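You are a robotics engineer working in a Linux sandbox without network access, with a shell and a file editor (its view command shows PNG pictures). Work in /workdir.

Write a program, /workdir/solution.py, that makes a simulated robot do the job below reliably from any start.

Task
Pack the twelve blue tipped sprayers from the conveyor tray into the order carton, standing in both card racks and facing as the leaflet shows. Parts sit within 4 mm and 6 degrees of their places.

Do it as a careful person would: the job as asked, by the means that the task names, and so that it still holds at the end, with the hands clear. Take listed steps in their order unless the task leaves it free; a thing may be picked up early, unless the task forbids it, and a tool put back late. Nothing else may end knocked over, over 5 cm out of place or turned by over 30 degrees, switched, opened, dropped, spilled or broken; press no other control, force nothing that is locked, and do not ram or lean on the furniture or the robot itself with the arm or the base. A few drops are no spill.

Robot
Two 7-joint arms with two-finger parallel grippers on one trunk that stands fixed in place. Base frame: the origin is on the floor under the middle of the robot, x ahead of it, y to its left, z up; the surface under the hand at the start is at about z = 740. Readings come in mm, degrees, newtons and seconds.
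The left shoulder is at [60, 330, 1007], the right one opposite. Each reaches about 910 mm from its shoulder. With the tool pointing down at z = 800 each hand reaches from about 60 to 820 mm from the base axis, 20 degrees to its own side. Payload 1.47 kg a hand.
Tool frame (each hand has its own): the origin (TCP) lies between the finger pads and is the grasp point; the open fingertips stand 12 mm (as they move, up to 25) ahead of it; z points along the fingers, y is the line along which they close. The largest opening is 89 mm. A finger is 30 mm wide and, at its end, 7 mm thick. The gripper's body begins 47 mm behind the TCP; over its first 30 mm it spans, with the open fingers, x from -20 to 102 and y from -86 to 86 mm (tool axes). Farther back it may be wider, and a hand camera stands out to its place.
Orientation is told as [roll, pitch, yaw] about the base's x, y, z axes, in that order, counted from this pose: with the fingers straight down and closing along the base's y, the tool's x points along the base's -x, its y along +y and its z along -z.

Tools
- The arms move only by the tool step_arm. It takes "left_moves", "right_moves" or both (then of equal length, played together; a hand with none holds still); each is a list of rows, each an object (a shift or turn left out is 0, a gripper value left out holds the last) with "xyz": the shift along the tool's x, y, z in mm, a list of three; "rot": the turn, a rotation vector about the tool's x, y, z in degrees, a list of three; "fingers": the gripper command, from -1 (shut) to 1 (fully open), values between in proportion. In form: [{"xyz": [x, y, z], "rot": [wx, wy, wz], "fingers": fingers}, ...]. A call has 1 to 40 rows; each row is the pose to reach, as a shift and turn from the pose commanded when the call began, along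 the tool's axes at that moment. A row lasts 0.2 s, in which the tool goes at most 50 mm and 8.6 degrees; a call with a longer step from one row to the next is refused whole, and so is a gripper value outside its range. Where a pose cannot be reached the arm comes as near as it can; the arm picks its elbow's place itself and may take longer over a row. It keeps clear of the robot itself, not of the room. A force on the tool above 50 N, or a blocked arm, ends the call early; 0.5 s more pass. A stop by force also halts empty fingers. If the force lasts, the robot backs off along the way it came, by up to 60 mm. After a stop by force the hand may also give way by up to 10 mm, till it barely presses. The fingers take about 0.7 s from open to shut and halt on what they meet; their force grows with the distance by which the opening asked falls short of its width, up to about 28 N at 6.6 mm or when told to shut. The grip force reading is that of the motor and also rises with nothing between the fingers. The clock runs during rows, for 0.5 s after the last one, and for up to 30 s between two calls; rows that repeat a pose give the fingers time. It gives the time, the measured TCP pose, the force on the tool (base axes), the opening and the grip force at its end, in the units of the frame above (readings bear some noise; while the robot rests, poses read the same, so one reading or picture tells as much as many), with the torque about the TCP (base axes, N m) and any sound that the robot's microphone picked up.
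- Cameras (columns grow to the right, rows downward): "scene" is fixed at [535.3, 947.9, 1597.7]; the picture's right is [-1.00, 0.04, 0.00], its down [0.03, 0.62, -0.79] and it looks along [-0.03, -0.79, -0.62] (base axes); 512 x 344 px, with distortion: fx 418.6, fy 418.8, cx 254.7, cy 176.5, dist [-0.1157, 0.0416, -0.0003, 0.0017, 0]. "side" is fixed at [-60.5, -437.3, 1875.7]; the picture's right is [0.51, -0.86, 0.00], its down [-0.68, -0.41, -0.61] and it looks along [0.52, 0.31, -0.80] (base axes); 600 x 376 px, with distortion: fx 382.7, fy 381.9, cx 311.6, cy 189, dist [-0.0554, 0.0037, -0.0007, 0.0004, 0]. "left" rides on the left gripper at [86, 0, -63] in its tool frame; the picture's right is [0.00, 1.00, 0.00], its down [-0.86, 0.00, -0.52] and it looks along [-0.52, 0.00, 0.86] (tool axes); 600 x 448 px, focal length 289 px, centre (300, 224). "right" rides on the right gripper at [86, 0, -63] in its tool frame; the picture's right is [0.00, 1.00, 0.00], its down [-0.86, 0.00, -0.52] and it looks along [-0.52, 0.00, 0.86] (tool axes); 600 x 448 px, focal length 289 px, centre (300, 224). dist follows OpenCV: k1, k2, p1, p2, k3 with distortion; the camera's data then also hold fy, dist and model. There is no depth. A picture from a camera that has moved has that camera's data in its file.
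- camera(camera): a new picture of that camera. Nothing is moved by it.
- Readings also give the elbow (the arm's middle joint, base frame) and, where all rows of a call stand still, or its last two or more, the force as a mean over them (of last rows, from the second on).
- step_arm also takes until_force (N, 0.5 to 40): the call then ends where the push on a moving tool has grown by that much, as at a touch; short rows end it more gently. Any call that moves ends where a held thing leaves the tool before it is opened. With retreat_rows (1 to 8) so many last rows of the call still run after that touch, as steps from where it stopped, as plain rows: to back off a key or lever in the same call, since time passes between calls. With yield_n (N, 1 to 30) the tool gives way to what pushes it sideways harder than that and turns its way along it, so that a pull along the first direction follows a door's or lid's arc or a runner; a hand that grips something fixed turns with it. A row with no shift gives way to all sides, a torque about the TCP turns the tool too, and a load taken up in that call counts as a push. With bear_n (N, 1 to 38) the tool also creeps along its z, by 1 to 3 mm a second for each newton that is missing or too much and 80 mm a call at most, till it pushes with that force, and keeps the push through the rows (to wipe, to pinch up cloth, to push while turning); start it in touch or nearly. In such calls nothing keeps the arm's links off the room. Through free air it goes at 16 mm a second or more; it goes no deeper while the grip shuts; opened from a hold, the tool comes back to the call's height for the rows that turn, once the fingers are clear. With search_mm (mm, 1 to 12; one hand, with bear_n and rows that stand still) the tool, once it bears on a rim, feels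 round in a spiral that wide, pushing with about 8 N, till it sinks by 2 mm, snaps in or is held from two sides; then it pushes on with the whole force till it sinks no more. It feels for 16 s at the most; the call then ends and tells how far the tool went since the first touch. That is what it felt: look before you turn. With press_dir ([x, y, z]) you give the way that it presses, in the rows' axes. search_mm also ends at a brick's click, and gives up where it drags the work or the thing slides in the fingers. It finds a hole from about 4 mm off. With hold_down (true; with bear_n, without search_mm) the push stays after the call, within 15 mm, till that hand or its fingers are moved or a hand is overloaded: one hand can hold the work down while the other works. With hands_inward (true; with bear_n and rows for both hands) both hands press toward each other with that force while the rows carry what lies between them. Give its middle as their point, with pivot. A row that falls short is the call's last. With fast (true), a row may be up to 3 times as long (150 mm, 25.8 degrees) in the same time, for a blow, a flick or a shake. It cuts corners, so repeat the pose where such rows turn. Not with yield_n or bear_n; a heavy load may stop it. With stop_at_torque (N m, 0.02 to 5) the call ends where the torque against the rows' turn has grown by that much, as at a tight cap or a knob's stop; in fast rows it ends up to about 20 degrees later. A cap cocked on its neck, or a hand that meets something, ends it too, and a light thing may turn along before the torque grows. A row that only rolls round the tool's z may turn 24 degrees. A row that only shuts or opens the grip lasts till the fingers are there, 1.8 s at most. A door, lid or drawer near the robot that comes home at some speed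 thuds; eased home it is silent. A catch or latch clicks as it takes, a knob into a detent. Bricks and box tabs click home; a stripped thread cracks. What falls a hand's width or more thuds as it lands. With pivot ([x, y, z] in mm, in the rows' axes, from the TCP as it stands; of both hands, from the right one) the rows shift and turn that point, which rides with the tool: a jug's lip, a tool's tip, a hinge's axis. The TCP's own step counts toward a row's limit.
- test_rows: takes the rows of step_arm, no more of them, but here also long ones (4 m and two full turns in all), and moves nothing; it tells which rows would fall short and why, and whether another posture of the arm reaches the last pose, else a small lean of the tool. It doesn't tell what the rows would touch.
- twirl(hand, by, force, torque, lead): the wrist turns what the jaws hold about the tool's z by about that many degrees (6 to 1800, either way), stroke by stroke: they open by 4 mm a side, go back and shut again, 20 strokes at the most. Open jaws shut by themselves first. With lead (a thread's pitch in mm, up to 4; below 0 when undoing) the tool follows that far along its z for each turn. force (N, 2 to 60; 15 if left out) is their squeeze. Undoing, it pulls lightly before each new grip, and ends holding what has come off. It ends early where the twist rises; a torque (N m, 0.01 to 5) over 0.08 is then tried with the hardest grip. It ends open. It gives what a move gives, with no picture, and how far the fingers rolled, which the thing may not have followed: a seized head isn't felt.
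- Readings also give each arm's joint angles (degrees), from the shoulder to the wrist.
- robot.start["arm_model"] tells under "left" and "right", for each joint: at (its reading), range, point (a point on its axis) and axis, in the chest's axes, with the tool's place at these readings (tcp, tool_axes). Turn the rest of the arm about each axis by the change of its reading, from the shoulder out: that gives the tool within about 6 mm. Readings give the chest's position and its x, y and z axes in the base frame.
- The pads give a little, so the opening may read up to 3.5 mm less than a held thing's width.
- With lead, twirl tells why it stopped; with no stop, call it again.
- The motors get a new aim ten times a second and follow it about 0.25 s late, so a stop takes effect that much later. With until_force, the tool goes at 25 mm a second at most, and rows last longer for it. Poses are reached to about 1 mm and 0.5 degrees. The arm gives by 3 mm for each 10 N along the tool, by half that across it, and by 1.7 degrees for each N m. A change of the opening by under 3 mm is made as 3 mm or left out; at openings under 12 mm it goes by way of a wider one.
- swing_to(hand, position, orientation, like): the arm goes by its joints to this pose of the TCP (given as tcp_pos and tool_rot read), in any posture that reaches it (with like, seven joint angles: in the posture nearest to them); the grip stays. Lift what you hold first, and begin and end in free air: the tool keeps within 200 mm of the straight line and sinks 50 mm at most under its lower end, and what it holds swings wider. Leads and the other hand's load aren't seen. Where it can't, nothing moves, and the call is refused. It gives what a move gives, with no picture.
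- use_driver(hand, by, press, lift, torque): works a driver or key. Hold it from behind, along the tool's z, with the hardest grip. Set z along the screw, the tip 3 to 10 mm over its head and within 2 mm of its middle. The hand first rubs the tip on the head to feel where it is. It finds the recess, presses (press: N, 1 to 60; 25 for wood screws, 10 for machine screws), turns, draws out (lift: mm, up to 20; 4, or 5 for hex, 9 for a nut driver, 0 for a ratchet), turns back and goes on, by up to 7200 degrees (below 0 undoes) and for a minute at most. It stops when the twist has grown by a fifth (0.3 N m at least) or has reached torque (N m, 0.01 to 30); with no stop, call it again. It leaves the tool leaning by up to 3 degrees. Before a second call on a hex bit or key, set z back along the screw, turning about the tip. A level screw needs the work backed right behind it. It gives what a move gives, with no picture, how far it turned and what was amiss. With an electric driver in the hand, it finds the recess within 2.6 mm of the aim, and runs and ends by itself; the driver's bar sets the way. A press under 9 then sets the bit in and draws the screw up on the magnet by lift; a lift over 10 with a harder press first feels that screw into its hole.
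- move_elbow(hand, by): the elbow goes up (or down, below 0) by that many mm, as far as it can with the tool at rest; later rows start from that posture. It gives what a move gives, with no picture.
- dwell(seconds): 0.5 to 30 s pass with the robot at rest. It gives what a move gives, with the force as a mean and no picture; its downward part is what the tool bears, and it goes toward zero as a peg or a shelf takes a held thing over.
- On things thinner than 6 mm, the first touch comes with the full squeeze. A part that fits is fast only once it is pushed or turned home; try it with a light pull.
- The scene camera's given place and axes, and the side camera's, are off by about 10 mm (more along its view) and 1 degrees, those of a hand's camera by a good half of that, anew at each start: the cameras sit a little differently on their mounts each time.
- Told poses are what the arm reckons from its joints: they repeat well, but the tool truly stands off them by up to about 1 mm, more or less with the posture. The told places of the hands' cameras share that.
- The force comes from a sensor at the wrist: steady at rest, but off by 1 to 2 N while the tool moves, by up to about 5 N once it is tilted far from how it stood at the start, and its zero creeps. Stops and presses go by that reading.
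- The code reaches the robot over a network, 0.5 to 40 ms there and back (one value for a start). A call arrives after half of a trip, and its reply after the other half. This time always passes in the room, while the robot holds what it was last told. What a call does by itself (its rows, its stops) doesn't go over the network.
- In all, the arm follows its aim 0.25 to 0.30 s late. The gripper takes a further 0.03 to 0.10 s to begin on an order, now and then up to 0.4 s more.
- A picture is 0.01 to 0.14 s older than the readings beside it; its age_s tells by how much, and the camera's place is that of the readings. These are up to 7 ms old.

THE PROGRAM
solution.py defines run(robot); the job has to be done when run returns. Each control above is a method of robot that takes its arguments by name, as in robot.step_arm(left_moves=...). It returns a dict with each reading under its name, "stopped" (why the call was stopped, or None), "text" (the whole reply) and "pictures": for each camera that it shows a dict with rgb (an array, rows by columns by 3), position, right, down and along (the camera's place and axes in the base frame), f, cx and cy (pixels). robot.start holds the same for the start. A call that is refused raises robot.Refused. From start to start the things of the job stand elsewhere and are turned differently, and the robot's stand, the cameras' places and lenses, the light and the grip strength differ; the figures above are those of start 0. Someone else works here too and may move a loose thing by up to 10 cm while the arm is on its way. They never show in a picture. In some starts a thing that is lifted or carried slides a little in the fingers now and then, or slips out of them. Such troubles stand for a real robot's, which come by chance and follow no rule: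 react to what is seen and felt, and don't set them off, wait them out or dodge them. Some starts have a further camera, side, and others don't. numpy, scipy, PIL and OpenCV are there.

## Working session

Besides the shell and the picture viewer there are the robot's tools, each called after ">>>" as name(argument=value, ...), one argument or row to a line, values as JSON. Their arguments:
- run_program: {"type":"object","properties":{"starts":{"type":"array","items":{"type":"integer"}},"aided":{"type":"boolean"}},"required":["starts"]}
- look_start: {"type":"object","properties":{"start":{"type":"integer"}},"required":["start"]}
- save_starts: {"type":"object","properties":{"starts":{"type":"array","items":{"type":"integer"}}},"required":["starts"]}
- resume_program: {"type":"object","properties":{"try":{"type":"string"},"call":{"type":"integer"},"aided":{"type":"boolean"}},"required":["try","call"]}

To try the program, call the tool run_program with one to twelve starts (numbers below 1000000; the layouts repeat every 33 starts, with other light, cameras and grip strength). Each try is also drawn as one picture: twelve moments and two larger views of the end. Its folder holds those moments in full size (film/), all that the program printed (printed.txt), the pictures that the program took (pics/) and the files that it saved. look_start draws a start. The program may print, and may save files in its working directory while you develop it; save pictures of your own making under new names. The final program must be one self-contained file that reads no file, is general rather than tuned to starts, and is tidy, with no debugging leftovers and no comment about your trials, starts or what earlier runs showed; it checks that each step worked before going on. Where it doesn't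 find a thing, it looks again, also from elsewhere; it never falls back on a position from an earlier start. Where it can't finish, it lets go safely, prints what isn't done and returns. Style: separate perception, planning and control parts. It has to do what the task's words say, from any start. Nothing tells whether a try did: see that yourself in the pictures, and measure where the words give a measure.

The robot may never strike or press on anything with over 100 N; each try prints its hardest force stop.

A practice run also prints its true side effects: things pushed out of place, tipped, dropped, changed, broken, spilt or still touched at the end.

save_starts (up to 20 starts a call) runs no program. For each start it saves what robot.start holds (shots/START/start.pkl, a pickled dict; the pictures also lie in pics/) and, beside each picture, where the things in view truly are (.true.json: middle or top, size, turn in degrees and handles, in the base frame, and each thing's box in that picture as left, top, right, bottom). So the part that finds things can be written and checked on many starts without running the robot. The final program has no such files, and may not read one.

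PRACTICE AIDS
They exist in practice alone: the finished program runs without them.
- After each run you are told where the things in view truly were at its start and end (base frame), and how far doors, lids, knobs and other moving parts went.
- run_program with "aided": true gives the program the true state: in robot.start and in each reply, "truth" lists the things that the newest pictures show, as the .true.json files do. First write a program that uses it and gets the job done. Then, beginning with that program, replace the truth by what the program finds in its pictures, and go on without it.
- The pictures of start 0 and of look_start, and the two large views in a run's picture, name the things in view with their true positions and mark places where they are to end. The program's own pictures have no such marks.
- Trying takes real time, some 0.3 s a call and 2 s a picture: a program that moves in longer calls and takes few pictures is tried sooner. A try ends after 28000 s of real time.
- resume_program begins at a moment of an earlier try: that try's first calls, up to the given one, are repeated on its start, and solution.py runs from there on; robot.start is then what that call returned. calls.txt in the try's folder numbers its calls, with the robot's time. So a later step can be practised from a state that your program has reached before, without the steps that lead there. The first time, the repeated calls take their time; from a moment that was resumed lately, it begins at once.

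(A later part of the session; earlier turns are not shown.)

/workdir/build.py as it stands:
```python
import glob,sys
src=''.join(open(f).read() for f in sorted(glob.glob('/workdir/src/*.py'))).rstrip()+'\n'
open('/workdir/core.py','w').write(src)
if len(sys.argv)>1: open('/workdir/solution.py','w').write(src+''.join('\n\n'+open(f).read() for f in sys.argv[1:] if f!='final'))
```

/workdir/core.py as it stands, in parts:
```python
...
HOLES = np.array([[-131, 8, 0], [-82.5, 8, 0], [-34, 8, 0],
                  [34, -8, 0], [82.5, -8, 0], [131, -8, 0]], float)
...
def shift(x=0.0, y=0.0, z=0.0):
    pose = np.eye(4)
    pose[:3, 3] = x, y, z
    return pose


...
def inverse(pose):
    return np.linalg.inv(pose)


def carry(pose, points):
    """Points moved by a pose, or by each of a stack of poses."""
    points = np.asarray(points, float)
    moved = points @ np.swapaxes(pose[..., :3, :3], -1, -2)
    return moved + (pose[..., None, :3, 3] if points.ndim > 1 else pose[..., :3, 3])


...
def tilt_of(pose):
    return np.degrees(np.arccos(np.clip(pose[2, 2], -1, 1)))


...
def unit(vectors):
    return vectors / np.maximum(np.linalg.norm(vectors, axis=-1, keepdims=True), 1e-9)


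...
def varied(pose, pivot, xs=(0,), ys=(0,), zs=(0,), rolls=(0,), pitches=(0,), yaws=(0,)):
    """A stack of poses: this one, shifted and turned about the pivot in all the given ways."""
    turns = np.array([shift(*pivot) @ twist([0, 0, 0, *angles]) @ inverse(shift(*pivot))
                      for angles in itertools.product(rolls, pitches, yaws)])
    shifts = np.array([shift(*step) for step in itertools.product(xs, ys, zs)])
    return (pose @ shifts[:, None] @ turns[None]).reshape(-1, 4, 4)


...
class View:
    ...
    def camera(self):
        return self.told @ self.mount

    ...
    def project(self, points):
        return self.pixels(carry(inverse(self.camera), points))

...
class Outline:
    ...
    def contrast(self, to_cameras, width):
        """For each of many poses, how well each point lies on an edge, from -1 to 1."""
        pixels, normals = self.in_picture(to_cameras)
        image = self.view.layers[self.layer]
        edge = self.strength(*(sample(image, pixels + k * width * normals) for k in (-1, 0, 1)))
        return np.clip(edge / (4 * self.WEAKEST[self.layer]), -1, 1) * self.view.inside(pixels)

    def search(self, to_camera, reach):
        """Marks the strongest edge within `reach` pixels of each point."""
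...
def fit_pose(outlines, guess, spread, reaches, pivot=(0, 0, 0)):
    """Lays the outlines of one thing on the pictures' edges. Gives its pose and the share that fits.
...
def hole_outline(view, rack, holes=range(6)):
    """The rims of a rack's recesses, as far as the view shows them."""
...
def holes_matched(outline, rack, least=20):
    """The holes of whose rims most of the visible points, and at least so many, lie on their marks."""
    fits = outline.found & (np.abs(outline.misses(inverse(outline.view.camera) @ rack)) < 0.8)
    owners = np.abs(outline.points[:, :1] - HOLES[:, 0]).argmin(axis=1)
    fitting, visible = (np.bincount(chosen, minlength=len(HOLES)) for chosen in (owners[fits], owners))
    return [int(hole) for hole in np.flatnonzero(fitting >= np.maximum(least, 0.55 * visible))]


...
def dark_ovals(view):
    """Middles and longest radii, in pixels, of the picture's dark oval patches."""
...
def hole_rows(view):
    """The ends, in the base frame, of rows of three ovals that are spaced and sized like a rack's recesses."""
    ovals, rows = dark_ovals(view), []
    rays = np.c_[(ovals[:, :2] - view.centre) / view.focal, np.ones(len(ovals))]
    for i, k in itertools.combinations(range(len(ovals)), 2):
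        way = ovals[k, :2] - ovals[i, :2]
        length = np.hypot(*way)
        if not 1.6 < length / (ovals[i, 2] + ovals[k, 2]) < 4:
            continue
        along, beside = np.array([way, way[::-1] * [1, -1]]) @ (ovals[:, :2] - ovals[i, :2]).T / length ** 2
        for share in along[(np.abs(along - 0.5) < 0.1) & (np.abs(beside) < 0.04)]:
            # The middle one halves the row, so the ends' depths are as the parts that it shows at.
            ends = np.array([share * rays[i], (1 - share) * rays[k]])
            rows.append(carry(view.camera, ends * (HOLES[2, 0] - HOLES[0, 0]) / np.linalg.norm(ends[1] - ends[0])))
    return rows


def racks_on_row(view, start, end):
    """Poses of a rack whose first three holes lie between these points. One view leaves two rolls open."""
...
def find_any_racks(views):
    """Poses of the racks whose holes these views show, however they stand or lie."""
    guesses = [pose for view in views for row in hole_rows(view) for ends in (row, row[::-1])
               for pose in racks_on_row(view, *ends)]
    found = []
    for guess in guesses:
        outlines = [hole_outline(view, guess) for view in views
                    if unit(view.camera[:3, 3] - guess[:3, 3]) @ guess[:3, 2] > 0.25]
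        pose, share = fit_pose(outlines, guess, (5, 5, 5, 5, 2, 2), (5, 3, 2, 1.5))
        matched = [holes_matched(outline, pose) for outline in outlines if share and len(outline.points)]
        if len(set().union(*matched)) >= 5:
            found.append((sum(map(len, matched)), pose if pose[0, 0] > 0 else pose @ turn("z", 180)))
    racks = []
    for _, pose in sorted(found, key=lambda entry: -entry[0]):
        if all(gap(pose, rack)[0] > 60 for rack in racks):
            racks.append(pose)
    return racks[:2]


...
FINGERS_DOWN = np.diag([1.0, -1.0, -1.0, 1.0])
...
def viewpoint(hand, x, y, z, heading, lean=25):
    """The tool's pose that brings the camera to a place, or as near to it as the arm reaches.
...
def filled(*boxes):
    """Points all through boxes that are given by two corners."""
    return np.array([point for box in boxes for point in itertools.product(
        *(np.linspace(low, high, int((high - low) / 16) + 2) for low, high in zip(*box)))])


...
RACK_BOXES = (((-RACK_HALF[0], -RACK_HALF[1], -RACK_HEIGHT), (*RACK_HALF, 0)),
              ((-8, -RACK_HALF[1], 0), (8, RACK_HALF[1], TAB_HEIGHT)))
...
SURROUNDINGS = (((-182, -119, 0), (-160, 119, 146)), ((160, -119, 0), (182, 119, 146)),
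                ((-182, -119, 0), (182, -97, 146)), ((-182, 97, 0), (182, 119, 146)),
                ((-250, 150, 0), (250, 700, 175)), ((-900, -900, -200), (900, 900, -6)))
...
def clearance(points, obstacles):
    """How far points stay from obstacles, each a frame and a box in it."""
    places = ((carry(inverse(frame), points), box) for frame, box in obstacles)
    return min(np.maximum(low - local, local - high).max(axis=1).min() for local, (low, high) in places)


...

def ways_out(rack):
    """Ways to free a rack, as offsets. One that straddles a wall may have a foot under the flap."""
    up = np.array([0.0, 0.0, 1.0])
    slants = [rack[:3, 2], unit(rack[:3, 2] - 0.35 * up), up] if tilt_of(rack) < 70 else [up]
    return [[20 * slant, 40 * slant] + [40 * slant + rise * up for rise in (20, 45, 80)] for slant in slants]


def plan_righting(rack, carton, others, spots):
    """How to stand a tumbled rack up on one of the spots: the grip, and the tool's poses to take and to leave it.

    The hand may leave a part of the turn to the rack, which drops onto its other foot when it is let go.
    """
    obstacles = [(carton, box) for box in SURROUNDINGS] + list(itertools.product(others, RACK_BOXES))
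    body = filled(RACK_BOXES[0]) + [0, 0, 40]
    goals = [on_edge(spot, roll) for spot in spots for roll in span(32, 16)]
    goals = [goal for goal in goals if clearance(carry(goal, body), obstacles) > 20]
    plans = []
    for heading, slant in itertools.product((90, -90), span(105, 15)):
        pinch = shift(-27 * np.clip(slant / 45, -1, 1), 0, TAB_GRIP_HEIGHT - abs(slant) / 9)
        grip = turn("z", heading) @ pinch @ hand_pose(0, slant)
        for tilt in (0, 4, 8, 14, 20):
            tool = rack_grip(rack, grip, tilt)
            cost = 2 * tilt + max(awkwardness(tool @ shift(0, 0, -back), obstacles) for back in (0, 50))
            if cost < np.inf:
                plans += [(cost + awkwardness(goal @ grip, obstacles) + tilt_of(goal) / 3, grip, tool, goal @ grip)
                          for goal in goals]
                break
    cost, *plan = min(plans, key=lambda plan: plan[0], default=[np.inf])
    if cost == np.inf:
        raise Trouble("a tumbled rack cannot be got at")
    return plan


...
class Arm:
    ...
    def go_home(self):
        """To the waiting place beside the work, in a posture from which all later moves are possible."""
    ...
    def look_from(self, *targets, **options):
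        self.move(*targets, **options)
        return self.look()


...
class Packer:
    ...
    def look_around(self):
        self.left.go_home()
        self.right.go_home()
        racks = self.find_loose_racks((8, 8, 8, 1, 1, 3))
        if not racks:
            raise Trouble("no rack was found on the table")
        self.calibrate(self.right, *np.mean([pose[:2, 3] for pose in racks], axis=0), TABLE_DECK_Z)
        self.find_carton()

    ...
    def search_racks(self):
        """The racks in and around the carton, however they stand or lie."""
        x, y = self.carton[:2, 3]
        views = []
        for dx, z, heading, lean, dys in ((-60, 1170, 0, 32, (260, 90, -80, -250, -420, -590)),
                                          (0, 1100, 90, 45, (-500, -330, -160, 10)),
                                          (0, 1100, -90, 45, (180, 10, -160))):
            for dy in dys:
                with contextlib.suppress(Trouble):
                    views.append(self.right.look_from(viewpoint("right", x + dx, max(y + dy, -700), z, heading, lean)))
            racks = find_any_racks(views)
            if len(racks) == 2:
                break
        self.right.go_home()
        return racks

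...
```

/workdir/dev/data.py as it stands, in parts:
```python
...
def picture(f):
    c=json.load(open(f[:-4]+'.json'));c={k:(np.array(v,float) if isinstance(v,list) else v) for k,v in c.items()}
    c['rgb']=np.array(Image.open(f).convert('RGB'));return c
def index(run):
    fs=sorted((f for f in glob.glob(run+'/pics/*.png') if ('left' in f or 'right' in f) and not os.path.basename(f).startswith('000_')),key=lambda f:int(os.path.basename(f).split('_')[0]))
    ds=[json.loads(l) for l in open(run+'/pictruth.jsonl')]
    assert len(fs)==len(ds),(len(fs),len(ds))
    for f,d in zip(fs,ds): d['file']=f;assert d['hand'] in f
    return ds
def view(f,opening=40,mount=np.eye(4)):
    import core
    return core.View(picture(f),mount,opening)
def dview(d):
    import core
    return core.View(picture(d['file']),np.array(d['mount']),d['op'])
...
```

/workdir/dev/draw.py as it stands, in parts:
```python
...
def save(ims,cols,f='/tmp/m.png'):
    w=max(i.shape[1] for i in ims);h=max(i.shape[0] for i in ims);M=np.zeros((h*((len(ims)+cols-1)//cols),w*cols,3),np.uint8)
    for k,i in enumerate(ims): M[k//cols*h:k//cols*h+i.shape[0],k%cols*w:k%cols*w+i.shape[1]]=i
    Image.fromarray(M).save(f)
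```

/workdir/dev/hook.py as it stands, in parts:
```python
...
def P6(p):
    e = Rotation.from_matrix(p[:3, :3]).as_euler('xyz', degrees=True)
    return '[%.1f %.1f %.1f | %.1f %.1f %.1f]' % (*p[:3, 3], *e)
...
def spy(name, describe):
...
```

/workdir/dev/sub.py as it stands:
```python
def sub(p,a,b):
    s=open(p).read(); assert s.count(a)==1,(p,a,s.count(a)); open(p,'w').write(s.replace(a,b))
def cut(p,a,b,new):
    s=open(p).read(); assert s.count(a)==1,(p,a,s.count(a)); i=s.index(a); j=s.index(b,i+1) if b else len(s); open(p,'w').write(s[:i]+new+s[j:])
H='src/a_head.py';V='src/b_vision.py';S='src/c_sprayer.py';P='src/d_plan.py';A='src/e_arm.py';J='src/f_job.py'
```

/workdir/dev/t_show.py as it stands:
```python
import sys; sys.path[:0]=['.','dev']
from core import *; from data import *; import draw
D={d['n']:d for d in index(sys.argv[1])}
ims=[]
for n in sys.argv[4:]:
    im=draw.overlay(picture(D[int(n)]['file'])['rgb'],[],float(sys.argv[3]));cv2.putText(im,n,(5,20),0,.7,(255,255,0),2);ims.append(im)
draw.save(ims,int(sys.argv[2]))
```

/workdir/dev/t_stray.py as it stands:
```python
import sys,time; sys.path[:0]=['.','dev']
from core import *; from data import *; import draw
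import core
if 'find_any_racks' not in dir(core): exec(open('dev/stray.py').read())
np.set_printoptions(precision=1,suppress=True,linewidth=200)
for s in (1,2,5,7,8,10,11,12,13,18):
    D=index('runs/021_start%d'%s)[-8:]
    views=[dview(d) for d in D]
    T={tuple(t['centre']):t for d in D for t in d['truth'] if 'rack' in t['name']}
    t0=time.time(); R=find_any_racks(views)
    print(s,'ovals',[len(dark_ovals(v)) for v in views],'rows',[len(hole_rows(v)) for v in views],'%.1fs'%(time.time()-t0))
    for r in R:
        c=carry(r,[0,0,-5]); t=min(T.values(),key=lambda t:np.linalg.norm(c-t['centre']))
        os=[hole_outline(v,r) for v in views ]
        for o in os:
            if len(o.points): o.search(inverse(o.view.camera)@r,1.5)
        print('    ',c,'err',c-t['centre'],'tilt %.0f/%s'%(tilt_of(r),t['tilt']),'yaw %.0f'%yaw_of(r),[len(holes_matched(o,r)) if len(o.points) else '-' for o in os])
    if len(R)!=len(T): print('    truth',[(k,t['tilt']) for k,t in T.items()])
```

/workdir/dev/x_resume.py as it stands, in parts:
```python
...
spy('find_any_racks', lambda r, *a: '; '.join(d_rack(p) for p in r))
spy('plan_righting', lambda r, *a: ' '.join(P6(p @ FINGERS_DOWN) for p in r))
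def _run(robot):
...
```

>>> resume_program(
  try="021_start13",
  call=101,
  aided=true,
)

```text
start 13: the program ran to its end; ended at 175 s after 28 calls; force stops 0; side effects: none; picture: runs/029_start13/film.png
truly, at the start (base frame, mm): card rack middle [609.0, -325.0, 809.0], turned 88.0 degrees; blue tipped short sprayer middle [464.0, 239.0, 850.0], turned -94.0 degrees; blue tipped short sprayer middle [520.0, 239.0, 850.0], turned -87.0 degrees; blue tipped short sprayer middle [630.0, 239.0, 850.0], turned -91.0 degrees; blue tipped short sprayer middle [684.0, 239.0, 850.0], turned -93.0 degrees; blue tipped short sprayer middle [520.0, 152.0, 850.0], turned -88.0 degrees; blue tipped short sprayer middle [575.0, 152.0, 850.0], turned -90.0 degrees; card rack middle [574.0, -506.0, 809.0], turned 74.0 degrees; blue tipped short sprayer middle [630.0, 152.0, 850.0], turned -92.0 degrees; blue tipped short sprayer middle [684.0, 152.0, 850.0], turned -94.0 degrees; blue tipped short sprayer middle [465.0, 65.0, 850.0], turned -87.0 degrees; blue tipped short sprayer middle [520.0, 65.0, 850.0], turned -89.0 degrees; blue tipped short sprayer middle [575.0, 65.0, 850.0], turned -91.0 degrees; blue tipped short sprayer middle [686.0, 65.0, 850.0], turned -86.0 degrees; order carton near flap middle [412.0, -150.0, 837.0], turned to 172.0 degrees (shut -90.0, open 172.0); green tipped short sprayer middle [465.0, 152.0, 850.0], turned -86.0 degrees
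truly, at the end (base frame, mm): card rack middle [588.0, -132.0, 857.0], turned 0.0 degrees; blue tipped short sprayer middle [464.0, 239.0, 850.0], turned -94.0 degrees; blue tipped short sprayer middle [520.0, 239.0, 850.0], turned -87.0 degrees; blue tipped short sprayer middle [630.0, 239.0, 850.0], turned -91.0 degrees; blue tipped short sprayer middle [684.0, 239.0, 850.0], turned -93.0 degrees; blue tipped short sprayer middle [520.0, 152.0, 850.0], turned -88.0 degrees; blue tipped short sprayer middle [575.0, 152.0, 850.0], turned -90.0 degrees; card rack middle [574.0, -506.0, 809.0], turned 74.0 degrees; blue tipped short sprayer middle [630.0, 152.0, 850.0], turned -92.0 degrees; blue tipped short sprayer middle [684.0, 152.0, 850.0], turned -94.0 degrees; blue tipped short sprayer middle [465.0, 65.0, 850.0], turned -87.0 degrees; blue tipped short sprayer middle [520.0, 65.0, 850.0], turned -89.0 degrees; blue tipped short sprayer middle [575.0, 65.0, 850.0], turned -91.0 degrees; blue tipped short sprayer middle [686.0, 65.0, 850.0], turned -86.0 degrees; red tipped short sprayer middle [575.0, 239.0, 850.0], turned -89.0 degrees; green tipped short sprayer middle [465.0, 152.0, 850.0], turned -86.0 degrees
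truly, parts that move: order carton near flap turns from -90 (shut) to 172 (open) degrees: 172 at the start, 172 to 172 on the way, 172 at the end; order carton right flap turns from -90 (shut) to 172 (open) degrees: 172 at the start, 172 to 172.2 on the way, 172.2 at the end; order carton left flap turns from -90 (shut) to 172 (open) degrees: 172 at the start, 172 to 172 on the way, 172 at the end; order carton far flap turns from -90 (shut) to 172 (open) degrees: 172 at the start, 172 to 172 on the way, 172 at the end
```

>>> resume_program(
  try="021_start10",
  call=80,
  aided=true,
)

```text
start 10: the program ran to its end; ended at 195 s after 43 calls; force stops 0; side effects: none; picture: runs/030_start10/film.png
truly, at the start (base frame, mm): card rack middle [683.0, -261.0, 809.0], turned 87.0 degrees; blue tipped short sprayer middle [564.0, 339.0, 850.0], turned -94.0 degrees; blue tipped short sprayer middle [620.0, 339.0, 850.0], turned -87.0 degrees; blue tipped short sprayer middle [730.0, 339.0, 850.0], turned -91.0 degrees; blue tipped short sprayer middle [785.0, 339.0, 850.0], turned -93.0 degrees; blue tipped short sprayer middle [620.0, 252.0, 850.0], turned -88.0 degrees; blue tipped short sprayer middle [675.0, 252.0, 850.0], turned -90.0 degrees; card rack middle [691.0, -424.0, 809.0], turned 94.0 degrees; blue tipped short sprayer middle [730.0, 252.0, 850.0], turned -92.0 degrees; blue tipped short sprayer middle [784.0, 252.0, 850.0], turned -94.0 degrees; blue tipped short sprayer middle [565.0, 165.0, 850.0], turned -87.0 degrees; blue tipped short sprayer middle [620.0, 165.0, 850.0], turned -89.0 degrees; blue tipped short sprayer middle [675.0, 165.0, 850.0], turned -91.0 degrees; blue tipped short sprayer middle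 [786.0, 165.0, 850.0], turned -86.0 degrees; order carton near flap middle [512.0, -50.0, 837.0], turned to 172.0 degrees (shut -90.0, open 172.0); green tipped short sprayer middle [566.0, 252.0, 850.0], turned -86.0 degrees
truly, at the end (base frame, mm): card rack middle [684.0, 0.0, 815.0], turned 90.0 degrees; blue tipped short sprayer middle [564.0, 339.0, 850.0], turned -94.0 degrees; blue tipped short sprayer middle [620.0, 339.0, 850.0], turned -87.0 degrees; blue tipped short sprayer middle [730.0, 339.0, 850.0], turned -91.0 degrees; blue tipped short sprayer middle [785.0, 339.0, 850.0], turned -93.0 degrees; blue tipped short sprayer middle [620.0, 252.0, 850.0], turned -88.0 degrees; blue tipped short sprayer middle [675.0, 252.0, 850.0], turned -90.0 degrees; card rack middle [686.0, -249.0, 809.0], turned 90.0 degrees; blue tipped short sprayer middle [730.0, 252.0, 850.0], turned -92.0 degrees; blue tipped short sprayer middle [784.0, 252.0, 850.0], turned -94.0 degrees; blue tipped short sprayer middle [565.0, 165.0, 850.0], turned -87.0 degrees; blue tipped short sprayer middle [620.0, 165.0, 850.0], turned -89.0 degrees; blue tipped short sprayer middle [675.0, 165.0, 850.0], turned -91.0 degrees; blue tipped short sprayer middle [786.0, 165.0, 850.0], turned -86.0 degrees; green tipped short sprayer middle [566.0, 252.0, 850.0], turned -86.0 degrees; red tipped short sprayer middle [675.0, 339.0, 850.0], turned -89.0 degrees
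truly, parts that move: order carton near flap turns from -90 (shut) to 172 (open) degrees: 172 at the start, 172 to 172 on the way, 172 at the end; order carton right flap turns from -90 (shut) to 172 (open) degrees: 172 at the start, 172 to 172.2 on the way, 172.2 at the end; order carton left flap turns from -90 (shut) to 172 (open) degrees: 172 at the start, 172 to 172 on the way, 172 at the end
```

```bash
cd /workdir && grep -vE "search_racks|aim-err" runs/028_start7/log.txt | cut -c1-230; echo; grep -E "find_any|TROUBLE" runs/029_start13/log.txt | cut -c1-250;  python dev/t_show.py runs/029_start13 5 0.55 $(grep PIC runs/029_start13/log.txt | cut -d' ' -f1)
```

```text
runs/021_start7/log.txt
    > find_any_racks 1.2s [537.0 48.8 819.7 | 0.1 0.0 -0.3] err [ 1.  -0.2 -0.3] yaw -0.3 tilt 0.1/0; [597.7 -191.3 786.9 | 96.9 -0.2 -3.7] err [2.  0.7 0.5] yaw -56.7 tilt 96.9/90
    > plan_righting 1.3s [0.0 27.0 37.3 | -0.0 60.0 90.0] [595.0 -231.5 809.2 | -0.3 -36.9 86.5] [536.0 -296.1 867.4 | 0.0 44.0 90.0]
14 t138 r move<stand_rack_up<sort_out_racks 13 [592.0, -260.5, 878.6] [0.0, 37.1, -93.6] F [0.0, 0.5, 0.1] op 36.0 q [-3, 20, -3, 110, 45, 60, -120]
15 t140 r touch<feel<stand_rack_up 8 [592.5, -260.3, 849.0] [0.1, 37.1, -93.6] F [0.2, 0.2, 0.3] op 36.0 q [-3, 23, -2, 111, 47, 57, -122]
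16 t143 r touch<feel<stand_rack_up 12 [594.5, -230.7, 809.2] [0.1, 37.1, -93.6] F [0.0, 0.4, 0.1] op 36.0 q [-1, 28, 0, 112, 50, 52, -124]
17 t144 r set_fingers<seize<stand_rack_up 1 [594.5, -231.0, 809.3] [0.2, 36.6, -93.3] F [-0.3, 0.7, 0.5] op 4.0 q [-1, 28, 0, 112, 50, 51, -124]
18 t146 r touch<feel<pull_free 6 [594.4, -230.9, 828.8] [0.1, 36.9, -93.5] F [-0.2, 0.2, -0.4] op 4.0 q [-1, 25, 0, 112, 49, 53, -122]
19 t148 r touch<feel<pull_free 7 [594.5, -230.4, 849.1] [0.1, 36.9, -93.5] F [0.2, 0.4, -0.3] op 4.0 q [-1, 23, 0, 112, 48, 55, -120]
20 t150 r touch<feel<pull_free 6 [594.4, -231.7, 868.7] [0.5, 36.7, -93.3] F [0.3, 0.4, -1.9] op 4.0 q [-1, 21, -1, 112, 46, 56, -118]
21 t153 r touch<pull_free<stand_rack_up 15 [595.2, -231.2, 809.4] [0.2, 37.2, -93.6] F [0.3, -0.4, -0.4] op 4.0 q [-2, 28, 1, 112, 50, 51, -124]
22 t154 r set_fingers<pull_free<stand_rack_up 1 [595.2, -231.2, 809.4] [0.2, 37.2, -93.6] F [-0.1, 0.1, 0.2] op 36.0 q [-2, 28, 1, 112, 50, 51, -124]
23 t156 r move<back_off<pull_free 7 [592.1, -261.0, 848.7] [0.2, 37.2, -93.6] F [0.3, 0.4, 0.3] op 36.0 q [-4, 23, -1, 112, 47, 57, -122]
TROUBLE Trouble a tumbled rack is caught ['pull_free', 'stand_rack_up', 'sort_out_racks']
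END calls 23 pics 6 cpu 3

    > find_any_racks 1.1s [575.7 -507.0 813.9 | -0.1 -0.0 -15.9] err [ 1.7 -1.1 -0.1] yaw 0.1 tilt 0.1/0
    > find_any_racks 2.0s [575.6 -507.3 813.6 | 0.8 -0.1 -15.9] err [ 1.7 -1.2 -0.4] yaw 0.1 tilt 0.8/0
    > find_any_racks 3.1s [575.8 -507.3 813.5 | 1.3 -0.2 -15.9] err [ 1.8 -1.2 -0.5] yaw 0.1 tilt 1.3/0
```

View /tmp/m.png

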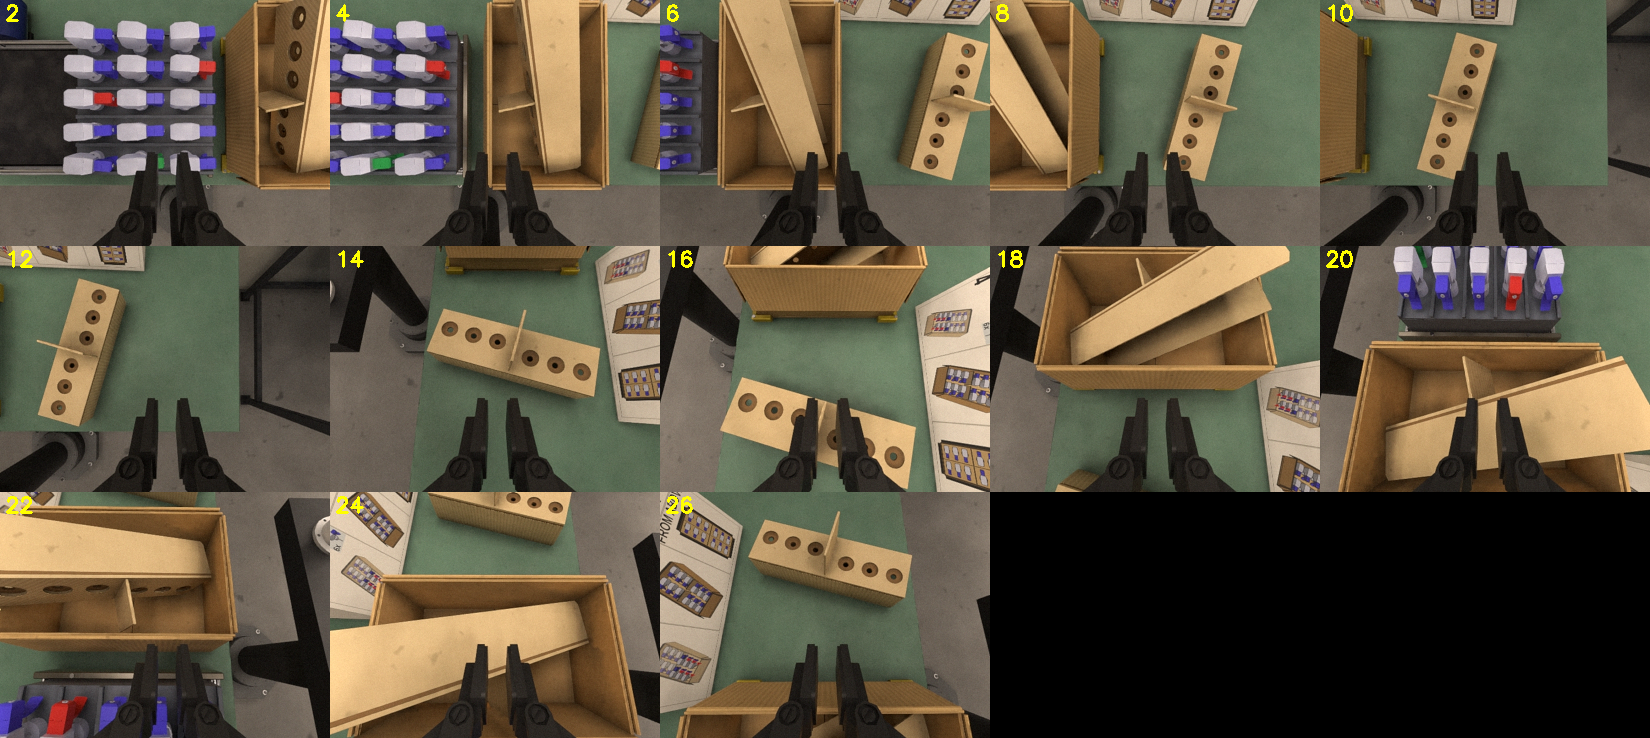

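```bash
cd /workdir && cat > /tmp/e.py <<'EOF'
import sys; sys.path.insert(0,'dev')
from sub import *
cut(P,'def ways_out(','def plan_righting','''def ways_out(rack, carton):
    """Ways to free a rack, as offsets. A foot may lie under a flap, so it goes toward its tab first if it can."""
    up = np.array([0.0, 0.0, 1.0])
    along = unit(np.append(rack[:2, 2], max(rack[2, 2], 0.3)))
    room = clearance(carry(rack, filled(RACK_BOXES[1])) + 40 * along, [(carton, box) for box in SURROUNDINGS])
    return [[20 * first, 40 * first] + [40 * first + rise * up for rise in (20, 45, 80)]
            for first in ([along, up] if room > 5 else [up, along / 2])]


''')
sub(J,'ways_out(rack):','ways_out(rack, self.carton):')
cut(J,'        x, y = self.carton[:2, 3]\n        views = []','        self.right.go_home()\n        return racks','''        views = []
        for dx, first, z in ((-30, 260, 1170), (20, 340, 1220), (-60, 200, 1110)):
            x, y = self.carton[:2, 3] + [dx, first]
            for y in np.arange(y, max(y - 950, -820), -170):
                with contextlib.suppress(Trouble):
                    views.append(self.right.look_from(viewpoint("right", x, y, z, 0, 32)))
            racks = find_any_racks(views)
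            if len(racks) == 2:
                break
''')
sub(V,'len(set().union(*matched)) >= 5','len(set().union(*matched)) >= 4')
sub('dev/x_resume.py',"spy('plan_righting', lambda r, *a: ' '.join(P6(p @ FINGERS_DOWN) for p in r))","import warnings; warnings.simplefilter('ignore')\nspy('plan_righting', lambda r, *a: ' '.join(P6(p @ FINGERS_DOWN) for p in r))")
EOF
python /tmp/e.py && python build.py dev/hook.py dev/x_resume.py; python dev/t_stray.py | grep -v ovals
```

```text
     [ 583.  -131.1  860.6] err [-1.  -0.1  0.6] tilt 55/53 yaw -0 [6, 4, 6, 6, 6, 5, 6, 5]
     [583.9  48.8 814.9] err [-1.1 -0.2 -0.1] tilt 1/0 yaw -0 [6, '-', 6, 6, 3, 5, 3, 3]
     [ 620.6 -357.4  879.4] err [-0.4 -1.4  0.4] tilt 55/54 yaw -9 [6, 4, 6, 6, 5, 4, 6, 5]
     [ 708.9 -588.6  808.8] err [-1.1 -1.6 -0.2] tilt 0/0 yaw 14 [2, 5, 2, 3, 3, 4, 6, 5]
     [ 572.  -648.2  809.4] err [ 1.  -0.2  0.4] tilt 3/0 yaw 9 [1, 4, '-', '-', 1, '-', '-', '-']
     [ 584.6 -207.8  794.1] err [ 0.6 -0.8  1.1] tilt 98/90 yaw -2 [0, 0, 0, 0, 6, 0, 2, 0]
     [537.7  48.8 814.9] err [ 1.7 -0.2 -0.1] tilt 1/0 yaw -0 [6, '-', 0, 0, '-', 6, 1, 2]
     [ 596.5 -186.7  789.1] err [0.5 0.3 2.1] tilt 97/90 yaw -3 [0, 3, 0, 5, 0, 0, 0, 2]
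     [ 541.2 -558.7  809.1] err [-0.8 -0.7  0.1] tilt 1/0 yaw -5 [1, 5, 4, 5, 4, 5, 6, 5]
    truth [((569.0, -438.0, 787.0), 90), ((542.0, -558.0, 809.0), 0)]
     [ 684.6 -117.8  867. ] err [0.6 0.2 0. ] tilt 43/41 yaw -0 [6, 2, 6, 6, 6, 4, 5, 5]
     [685.9   0.4 815.1] err [0.9 1.4 0.1] tilt 1/0 yaw -0 [6, '-', 6, 6, 4, 5, 4, 4]
     [ 591.5 -143.6  921.7] err [-0.5  1.4 -0.3] tilt 14/13 yaw 11 [6, 1, 6, 6, 6, 3, 5, 3]
     [584.4  -0.8 814.6] err [-0.6  1.2 -0.4] tilt 1/0 yaw -0 [6, '-', 6, 3, 6, 5, 3, 4]
     [ 585.8 -102.   815.2] err [-0.2 -1.   0.2] tilt 2/0 yaw 0 [6, '-', 6, 6, 6, 5, 3, 4]
     [ 585.1 -225.4  869.4] err [ 0.1 -1.4  0.4] tilt 50/46 yaw 1 [6, 1, 6, 6, 6, 4, 6, 2]
     [ 575.2 -508.   808.6] err [ 1.2 -2.  -0.4] tilt 2/0 yaw -16 [2, 6, '-', '-', 1, 1, 1, 1]
    truth [((588.0, -132.0, 857.0), 96), ((574.0, -506.0, 809.0), 0)]
     [ 660.2 -306.   880.3] err [0.2 1.  1.3] tilt 59/53 yaw -7 [6, 5, 5, 6, 1, 4, 4, 5]
     [ 673.2 -610.8  809.7] err [0.2 0.2 0.7] tilt 1/0 yaw 13 [1, 4, 0, '-', 0, 6, 1, 3]
```

>>> resume_program(
  try="021_start13",
  call=101,
  aided=true,
)

```text
start 13: the program ran to its end; ended at 183 s after 37 calls; force stops 0; side effects: none; picture: runs/031_start13/film.png
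truly, at the start (base frame, mm): card rack middle [609.0, -325.0, 809.0], turned 88.0 degrees; blue tipped short sprayer middle [464.0, 239.0, 850.0], turned -94.0 degrees; blue tipped short sprayer middle [520.0, 239.0, 850.0], turned -87.0 degrees; blue tipped short sprayer middle [630.0, 239.0, 850.0], turned -91.0 degrees; blue tipped short sprayer middle [684.0, 239.0, 850.0], turned -93.0 degrees; blue tipped short sprayer middle [520.0, 152.0, 850.0], turned -88.0 degrees; blue tipped short sprayer middle [575.0, 152.0, 850.0], turned -90.0 degrees; card rack middle [574.0, -506.0, 809.0], turned 74.0 degrees; blue tipped short sprayer middle [630.0, 152.0, 850.0], turned -92.0 degrees; blue tipped short sprayer middle [684.0, 152.0, 850.0], turned -94.0 degrees; blue tipped short sprayer middle [465.0, 65.0, 850.0], turned -87.0 degrees; blue tipped short sprayer middle [520.0, 65.0, 850.0], turned -89.0 degrees; blue tipped short sprayer middle [575.0, 65.0, 850.0], turned -91.0 degrees; blue tipped short sprayer middle [686.0, 65.0, 850.0], turned -86.0 degrees; order carton near flap middle [412.0, -150.0, 837.0], turned to 172.0 degrees (shut -90.0, open 172.0); green tipped short sprayer middle [465.0, 152.0, 850.0], turned -86.0 degrees
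truly, at the end (base frame, mm): card rack middle [588.0, -132.0, 857.0], turned 0.0 degrees; blue tipped short sprayer middle [464.0, 239.0, 850.0], turned -94.0 degrees; blue tipped short sprayer middle [520.0, 239.0, 850.0], turned -87.0 degrees; blue tipped short sprayer middle [630.0, 239.0, 850.0], turned -91.0 degrees; blue tipped short sprayer middle [684.0, 239.0, 850.0], turned -93.0 degrees; blue tipped short sprayer middle [520.0, 152.0, 850.0], turned -88.0 degrees; blue tipped short sprayer middle [575.0, 152.0, 850.0], turned -90.0 degrees; card rack middle [574.0, -506.0, 809.0], turned 74.0 degrees; blue tipped short sprayer middle [630.0, 152.0, 850.0], turned -92.0 degrees; blue tipped short sprayer middle [684.0, 152.0, 850.0], turned -94.0 degrees; blue tipped short sprayer middle [465.0, 65.0, 850.0], turned -87.0 degrees; blue tipped short sprayer middle [520.0, 65.0, 850.0], turned -89.0 degrees; blue tipped short sprayer middle [575.0, 65.0, 850.0], turned -91.0 degrees; blue tipped short sprayer middle [686.0, 65.0, 850.0], turned -86.0 degrees; red tipped short sprayer middle [575.0, 239.0, 850.0], turned -89.0 degrees; green tipped short sprayer middle [465.0, 152.0, 850.0], turned -86.0 degrees
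truly, parts that move: order carton near flap turns from -90 (shut) to 172 (open) degrees: 172 at the start, 172 to 172 on the way, 172 at the end; order carton right flap turns from -90 (shut) to 172 (open) degrees: 172.2 at the start, 172.2 to 172.2 on the way, 172.2 at the end; order carton left flap turns from -90 (shut) to 172 (open) degrees: 172 at the start, 172 to 172 on the way, 172 at the end; order carton far flap turns from -90 (shut) to 172 (open) degrees: 172 at the start, 172 to 172 on the way, 172 at the end
```

```bash
cd /workdir && cat > dev/t_any.py <<'EOF'
import sys,time; sys.path[:0]=['.','dev']
from core import *; from data import *; import draw
np.set_printoptions(precision=1,suppress=True,linewidth=200)
D=[d for d in index(sys.argv[1]) if 'search_racks' in d['tag']]
views=[dview(d) for d in D]; ims=[]
for d,v in zip(D,views):
    if str(d['n']) not in sys.argv[2:]: continue
    im=picture(d['file'])['rgb'].copy()
    for x,y,r in dark_ovals(v): cv2.circle(im,(int(x),int(y)),int(r),(0,255,0),1)
    rows=hole_rows(v)
    for row in rows:
        a,b=v.project(row).astype(int); cv2.line(im,tuple(map(int,a)),tuple(map(int,b)),(255,0,0),1)
        for ends in (row,row[::-1]):
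            for p in racks_on_row(v,*ends):
                o=hole_outline(v,p); o.search(inverse(v.camera)@p,1.5)
                print(d['n'],p[:3,3],'tilt %.0f'%tilt_of(p),'facing %.2f'%(unit(v.camera[:3,3]-p[:3,3])@p[:3,2]),holes_matched(o,p))
    ims.append(cv2.resize(im,None,fx=1.2,fy=1.2))
draw.save(ims,2)
print([d['n'] for d in D])
for r in find_any_racks(views): print(r[:3,3],tilt_of(r))
EOF
python dev/t_any.py runs/031_start13 2 3 4 14 15 16 17 26 27
```

```text
[2, 4, 6, 8, 10, 12, 14, 16, 18, 20, 22, 24, 26, 28, 30, 32, 34, 36]
[ 575.7 -507.   813.8] 0.34445425583502504
```

View /tmp/m.png

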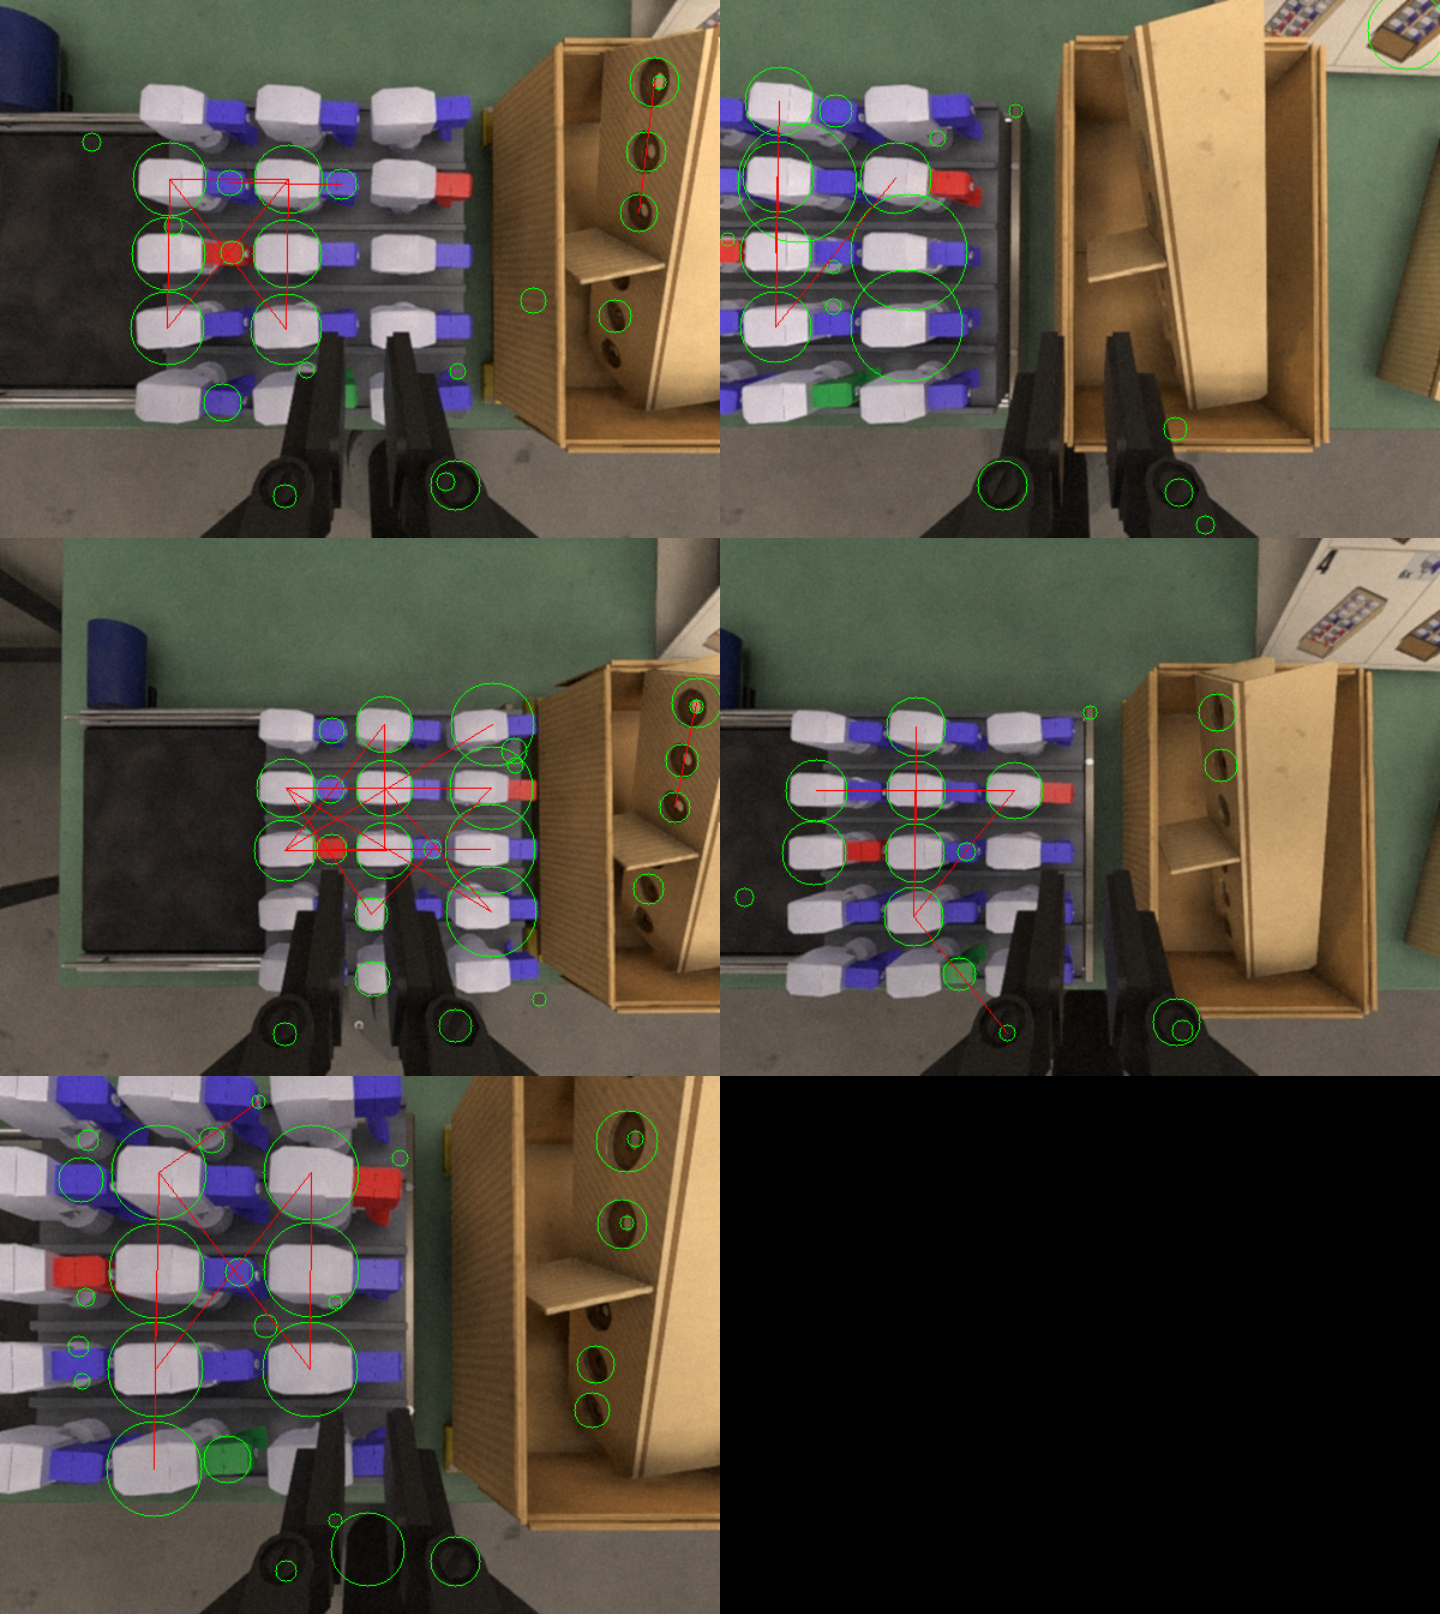

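```bash
cd /workdir && cat > /tmp/t.py <<'EOF'
import sys,time; sys.path[:0]=['.','dev']
from core import *; from data import *; import draw
np.set_printoptions(precision=1,suppress=True,linewidth=200)
ims=[]
for n in (2,14):
    d=at('runs/031_start13',n); view=dview(d)
    for row in hole_rows(view):
        if row[0,1]>-50: continue
        print(n,row)
        start,end=row
        along = unit(end - start)
        across = unit(np.cross(view.camera[:3, 3] - start, along))
        facing = shift(*(start + end) / 2)
        facing[:3, :3] = np.column_stack([along, across, np.cross(along, across)])
        facing = facing @ inverse(shift(*HOLES[1]))
        outline = hole_outline(view, facing, (0, 1, 2))
        for side in (1, -1):
            poses = varied(facing, HOLES[1], rolls=side * np.arange(5, 75, 5))
            c=outline.contrast(inverse(view.camera) @ poses, 2).mean(axis=1)
            pose = poses[c.argmax()]
            p2, share = fit_pose([outline], pose, (3, 3, 10, 10, 8, 2), (3, 2, 1.5), HOLES[1])
            print(side,c*10,share,tilt_of(p2),p2[:3,3],outline.found.mean())
            im=cv2.resize(picture(d['file'])['rgb'],None,fx=4,fy=4,interpolation=cv2.INTER_CUBIC)
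            for q in view.project(carry(p2,outline.points)): cv2.circle(im,tuple(int(v) for v in q*4),1,(0,255,0),-1)
            for q in outline.marks[outline.found]: cv2.circle(im,tuple(int(v) for v in q*4),1,(255,0,0),-1)
            c=view.project(row.mean(0))*4; y=max(0,int(c[1])-330); x=min(2400-300,int(c[0])-150)
            ims.append(im[y:y+660,x:x+300])
draw.save(ims,4)
EOF
python /tmp/t.py
```

```text
2 [[681.1 -69.8 955.6]
 [594.5 -36.5 983.9]]
1 [0.6 0.5 0.3 0.2 0.3 0.5 0.4 0.5 0.6 0.3 0.7 1.2 1.7 1.5] 0.19444444444444445 106.51741097808258 [560.8 -27.6 985.9] 0.25
-1 [0.9 0.7 0.3 0.3 0.6 0.6 0.5 0.6 0.9 0.9 0.8 1.8 2.3 2. ] 0.2361111111111111 30.185337445306086 [567.  -18.9 996.2] 0.3472222222222222
```

View /tmp/m.png

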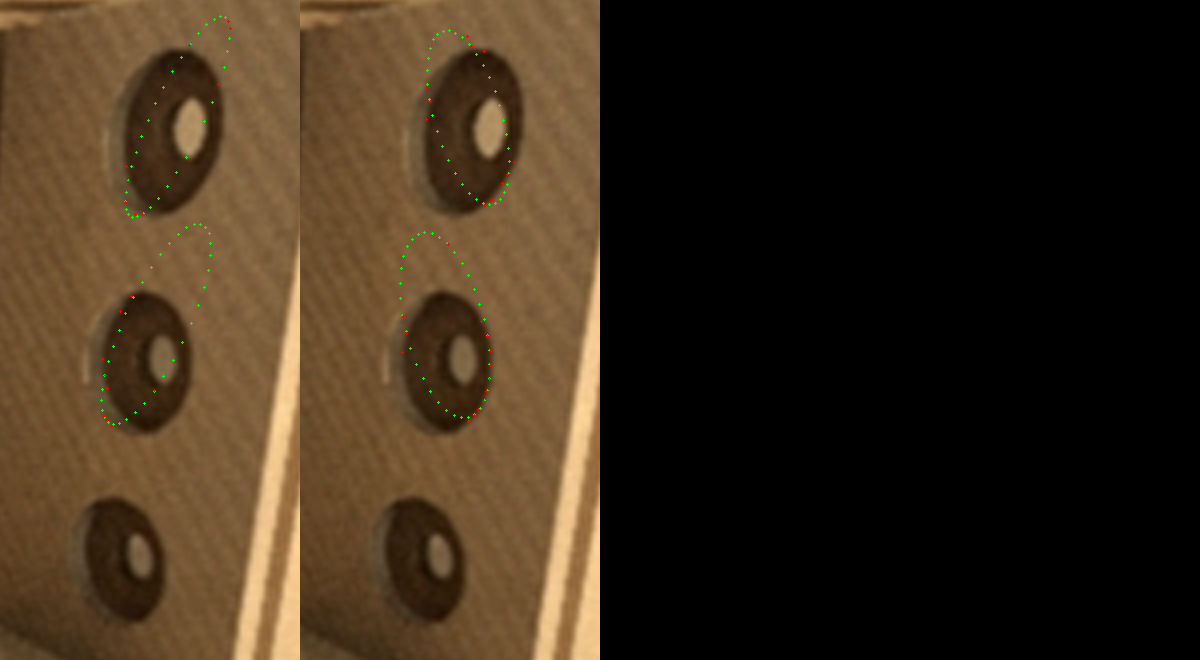

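```bash
cd /workdir && cat > /tmp/e.py <<'EOF'
import sys; sys.path.insert(0,'dev')
from sub import *
sub(V,'''            # The middle one halves the row, so the ends' depths are as the parts that it shows at.
            ends = np.array([share * rays[i], (1 - share) * rays[k]])''','''            # The middle one halves the row, and the half that shows longer is the nearer one.
            ends = np.array([(1 - share) * rays[i], share * rays[k]])''')
EOF
python /tmp/e.py && python build.py dev/hook.py dev/x_resume.py; python dev/t_stray.py | grep -v ovals;  python dev/t_any.py runs/031_start13 2 14 26
```

```text
     [ 583.  -131.1  860.6] err [-1.  -0.1  0.6] tilt 55/53 yaw -0 [6, 4, 6, 6, 6, 5, 6, 5]
     [583.9  48.8 814.9] err [-1.1 -0.2 -0.1] tilt 1/0 yaw -0 [6, '-', 6, 6, 3, 5, 3, 3]
     [ 620.6 -357.4  879.4] err [-0.4 -1.4  0.4] tilt 55/54 yaw -9 [6, 4, 6, 6, 5, 4, 6, 5]
     [ 708.9 -588.6  808.8] err [-1.1 -1.6 -0.2] tilt 0/0 yaw 14 [2, 5, 2, 3, 3, 4, 6, 5]
     [ 572.  -648.2  809.4] err [ 1.  -0.2  0.4] tilt 3/0 yaw 9 [1, 4, '-', '-', 1, '-', '-', '-']
    truth [((584.0, -207.0, 793.0), 90), ((571.0, -648.0, 809.0), 0)]
     [537.7  48.8 814.9] err [ 1.7 -0.2 -0.1] tilt 1/0 yaw -0 [6, '-', 0, 0, '-', 6, 1, 2]
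     [ 596.5 -186.7  789.1] err [0.5 0.3 2.1] tilt 97/90 yaw -3 [0, 3, 0, 5, 0, 0, 0, 2]
     [ 541.2 -558.7  809.1] err [-0.8 -0.7  0.1] tilt 1/0 yaw -5 [1, 5, 4, 5, 4, 5, 6, 5]
    truth [((569.0, -438.0, 787.0), 90), ((542.0, -558.0, 809.0), 0)]
     [ 684.6 -117.8  867. ] err [0.6 0.2 0. ] tilt 43/41 yaw -0 [6, 2, 6, 6, 6, 4, 5, 5]
     [685.9   0.4 815.1] err [0.9 1.4 0.1] tilt 1/0 yaw -0 [6, '-', 6, 6, 4, 5, 4, 4]
     [ 591.5 -143.6  921.7] err [-0.5  1.4 -0.3] tilt 14/13 yaw 11 [6, 1, 6, 6, 6, 3, 5, 3]
     [584.4  -0.8 814.6] err [-0.6  1.2 -0.4] tilt 1/0 yaw -0 [6, '-', 6, 3, 6, 5, 3, 4]
     [ 585.8 -102.   815.2] err [-0.2 -1.   0.2] tilt 2/0 yaw 0 [6, '-', 6, 6, 6, 5, 3, 4]
     [ 585.1 -225.3  869.4] err [ 0.1 -1.3  0.4] tilt 50/46 yaw 1 [6, 1, 6, 6, 6, 4, 6, 2]
     [ 575.2 -508.   808.6] err [ 1.2 -2.  -0.4] tilt 2/0 yaw -16 [2, 6, '-', '-', 1, 1, 1, 1]
     [ 589.4 -133.7  857.4] err [ 1.4 -1.7  0.4] tilt 101/96 yaw 14 [0, 0, 0, 0, 5, 0, 2, 0]
     [ 660.2 -306.   880.3] err [0.2 1.  1.3] tilt 59/53 yaw -7 [6, 5, 5, 6, 1, 4, 4, 5]
     [ 673.2 -610.8  809.7] err [0.2 0.2 0.7] tilt 1/0 yaw 13 [1, 4, 0, '-', 0, 6, 1, 3]
2 [ 589.1 -129.1  856.6] tilt 102 facing 0.43 [0, 1, 4, 5]
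2 [ 579.1 -114.1  877.8] tilt 24 facing 0.52 [0]
2 [ 739.9 -112.2  917.5] tilt 24 facing 0.50 [2]
2 [723.9 -88.3 944.4] tilt 103 facing 0.50 [0, 1, 2]
[2, 4, 6, 8, 10, 12, 14, 16, 18, 20, 22, 24, 26, 28, 30, 32, 34, 36]
[ 575.7 -507.   813.8] 0.34403752945541954
[ 588.7 -129.4  855.9] 101.83240231299851
```

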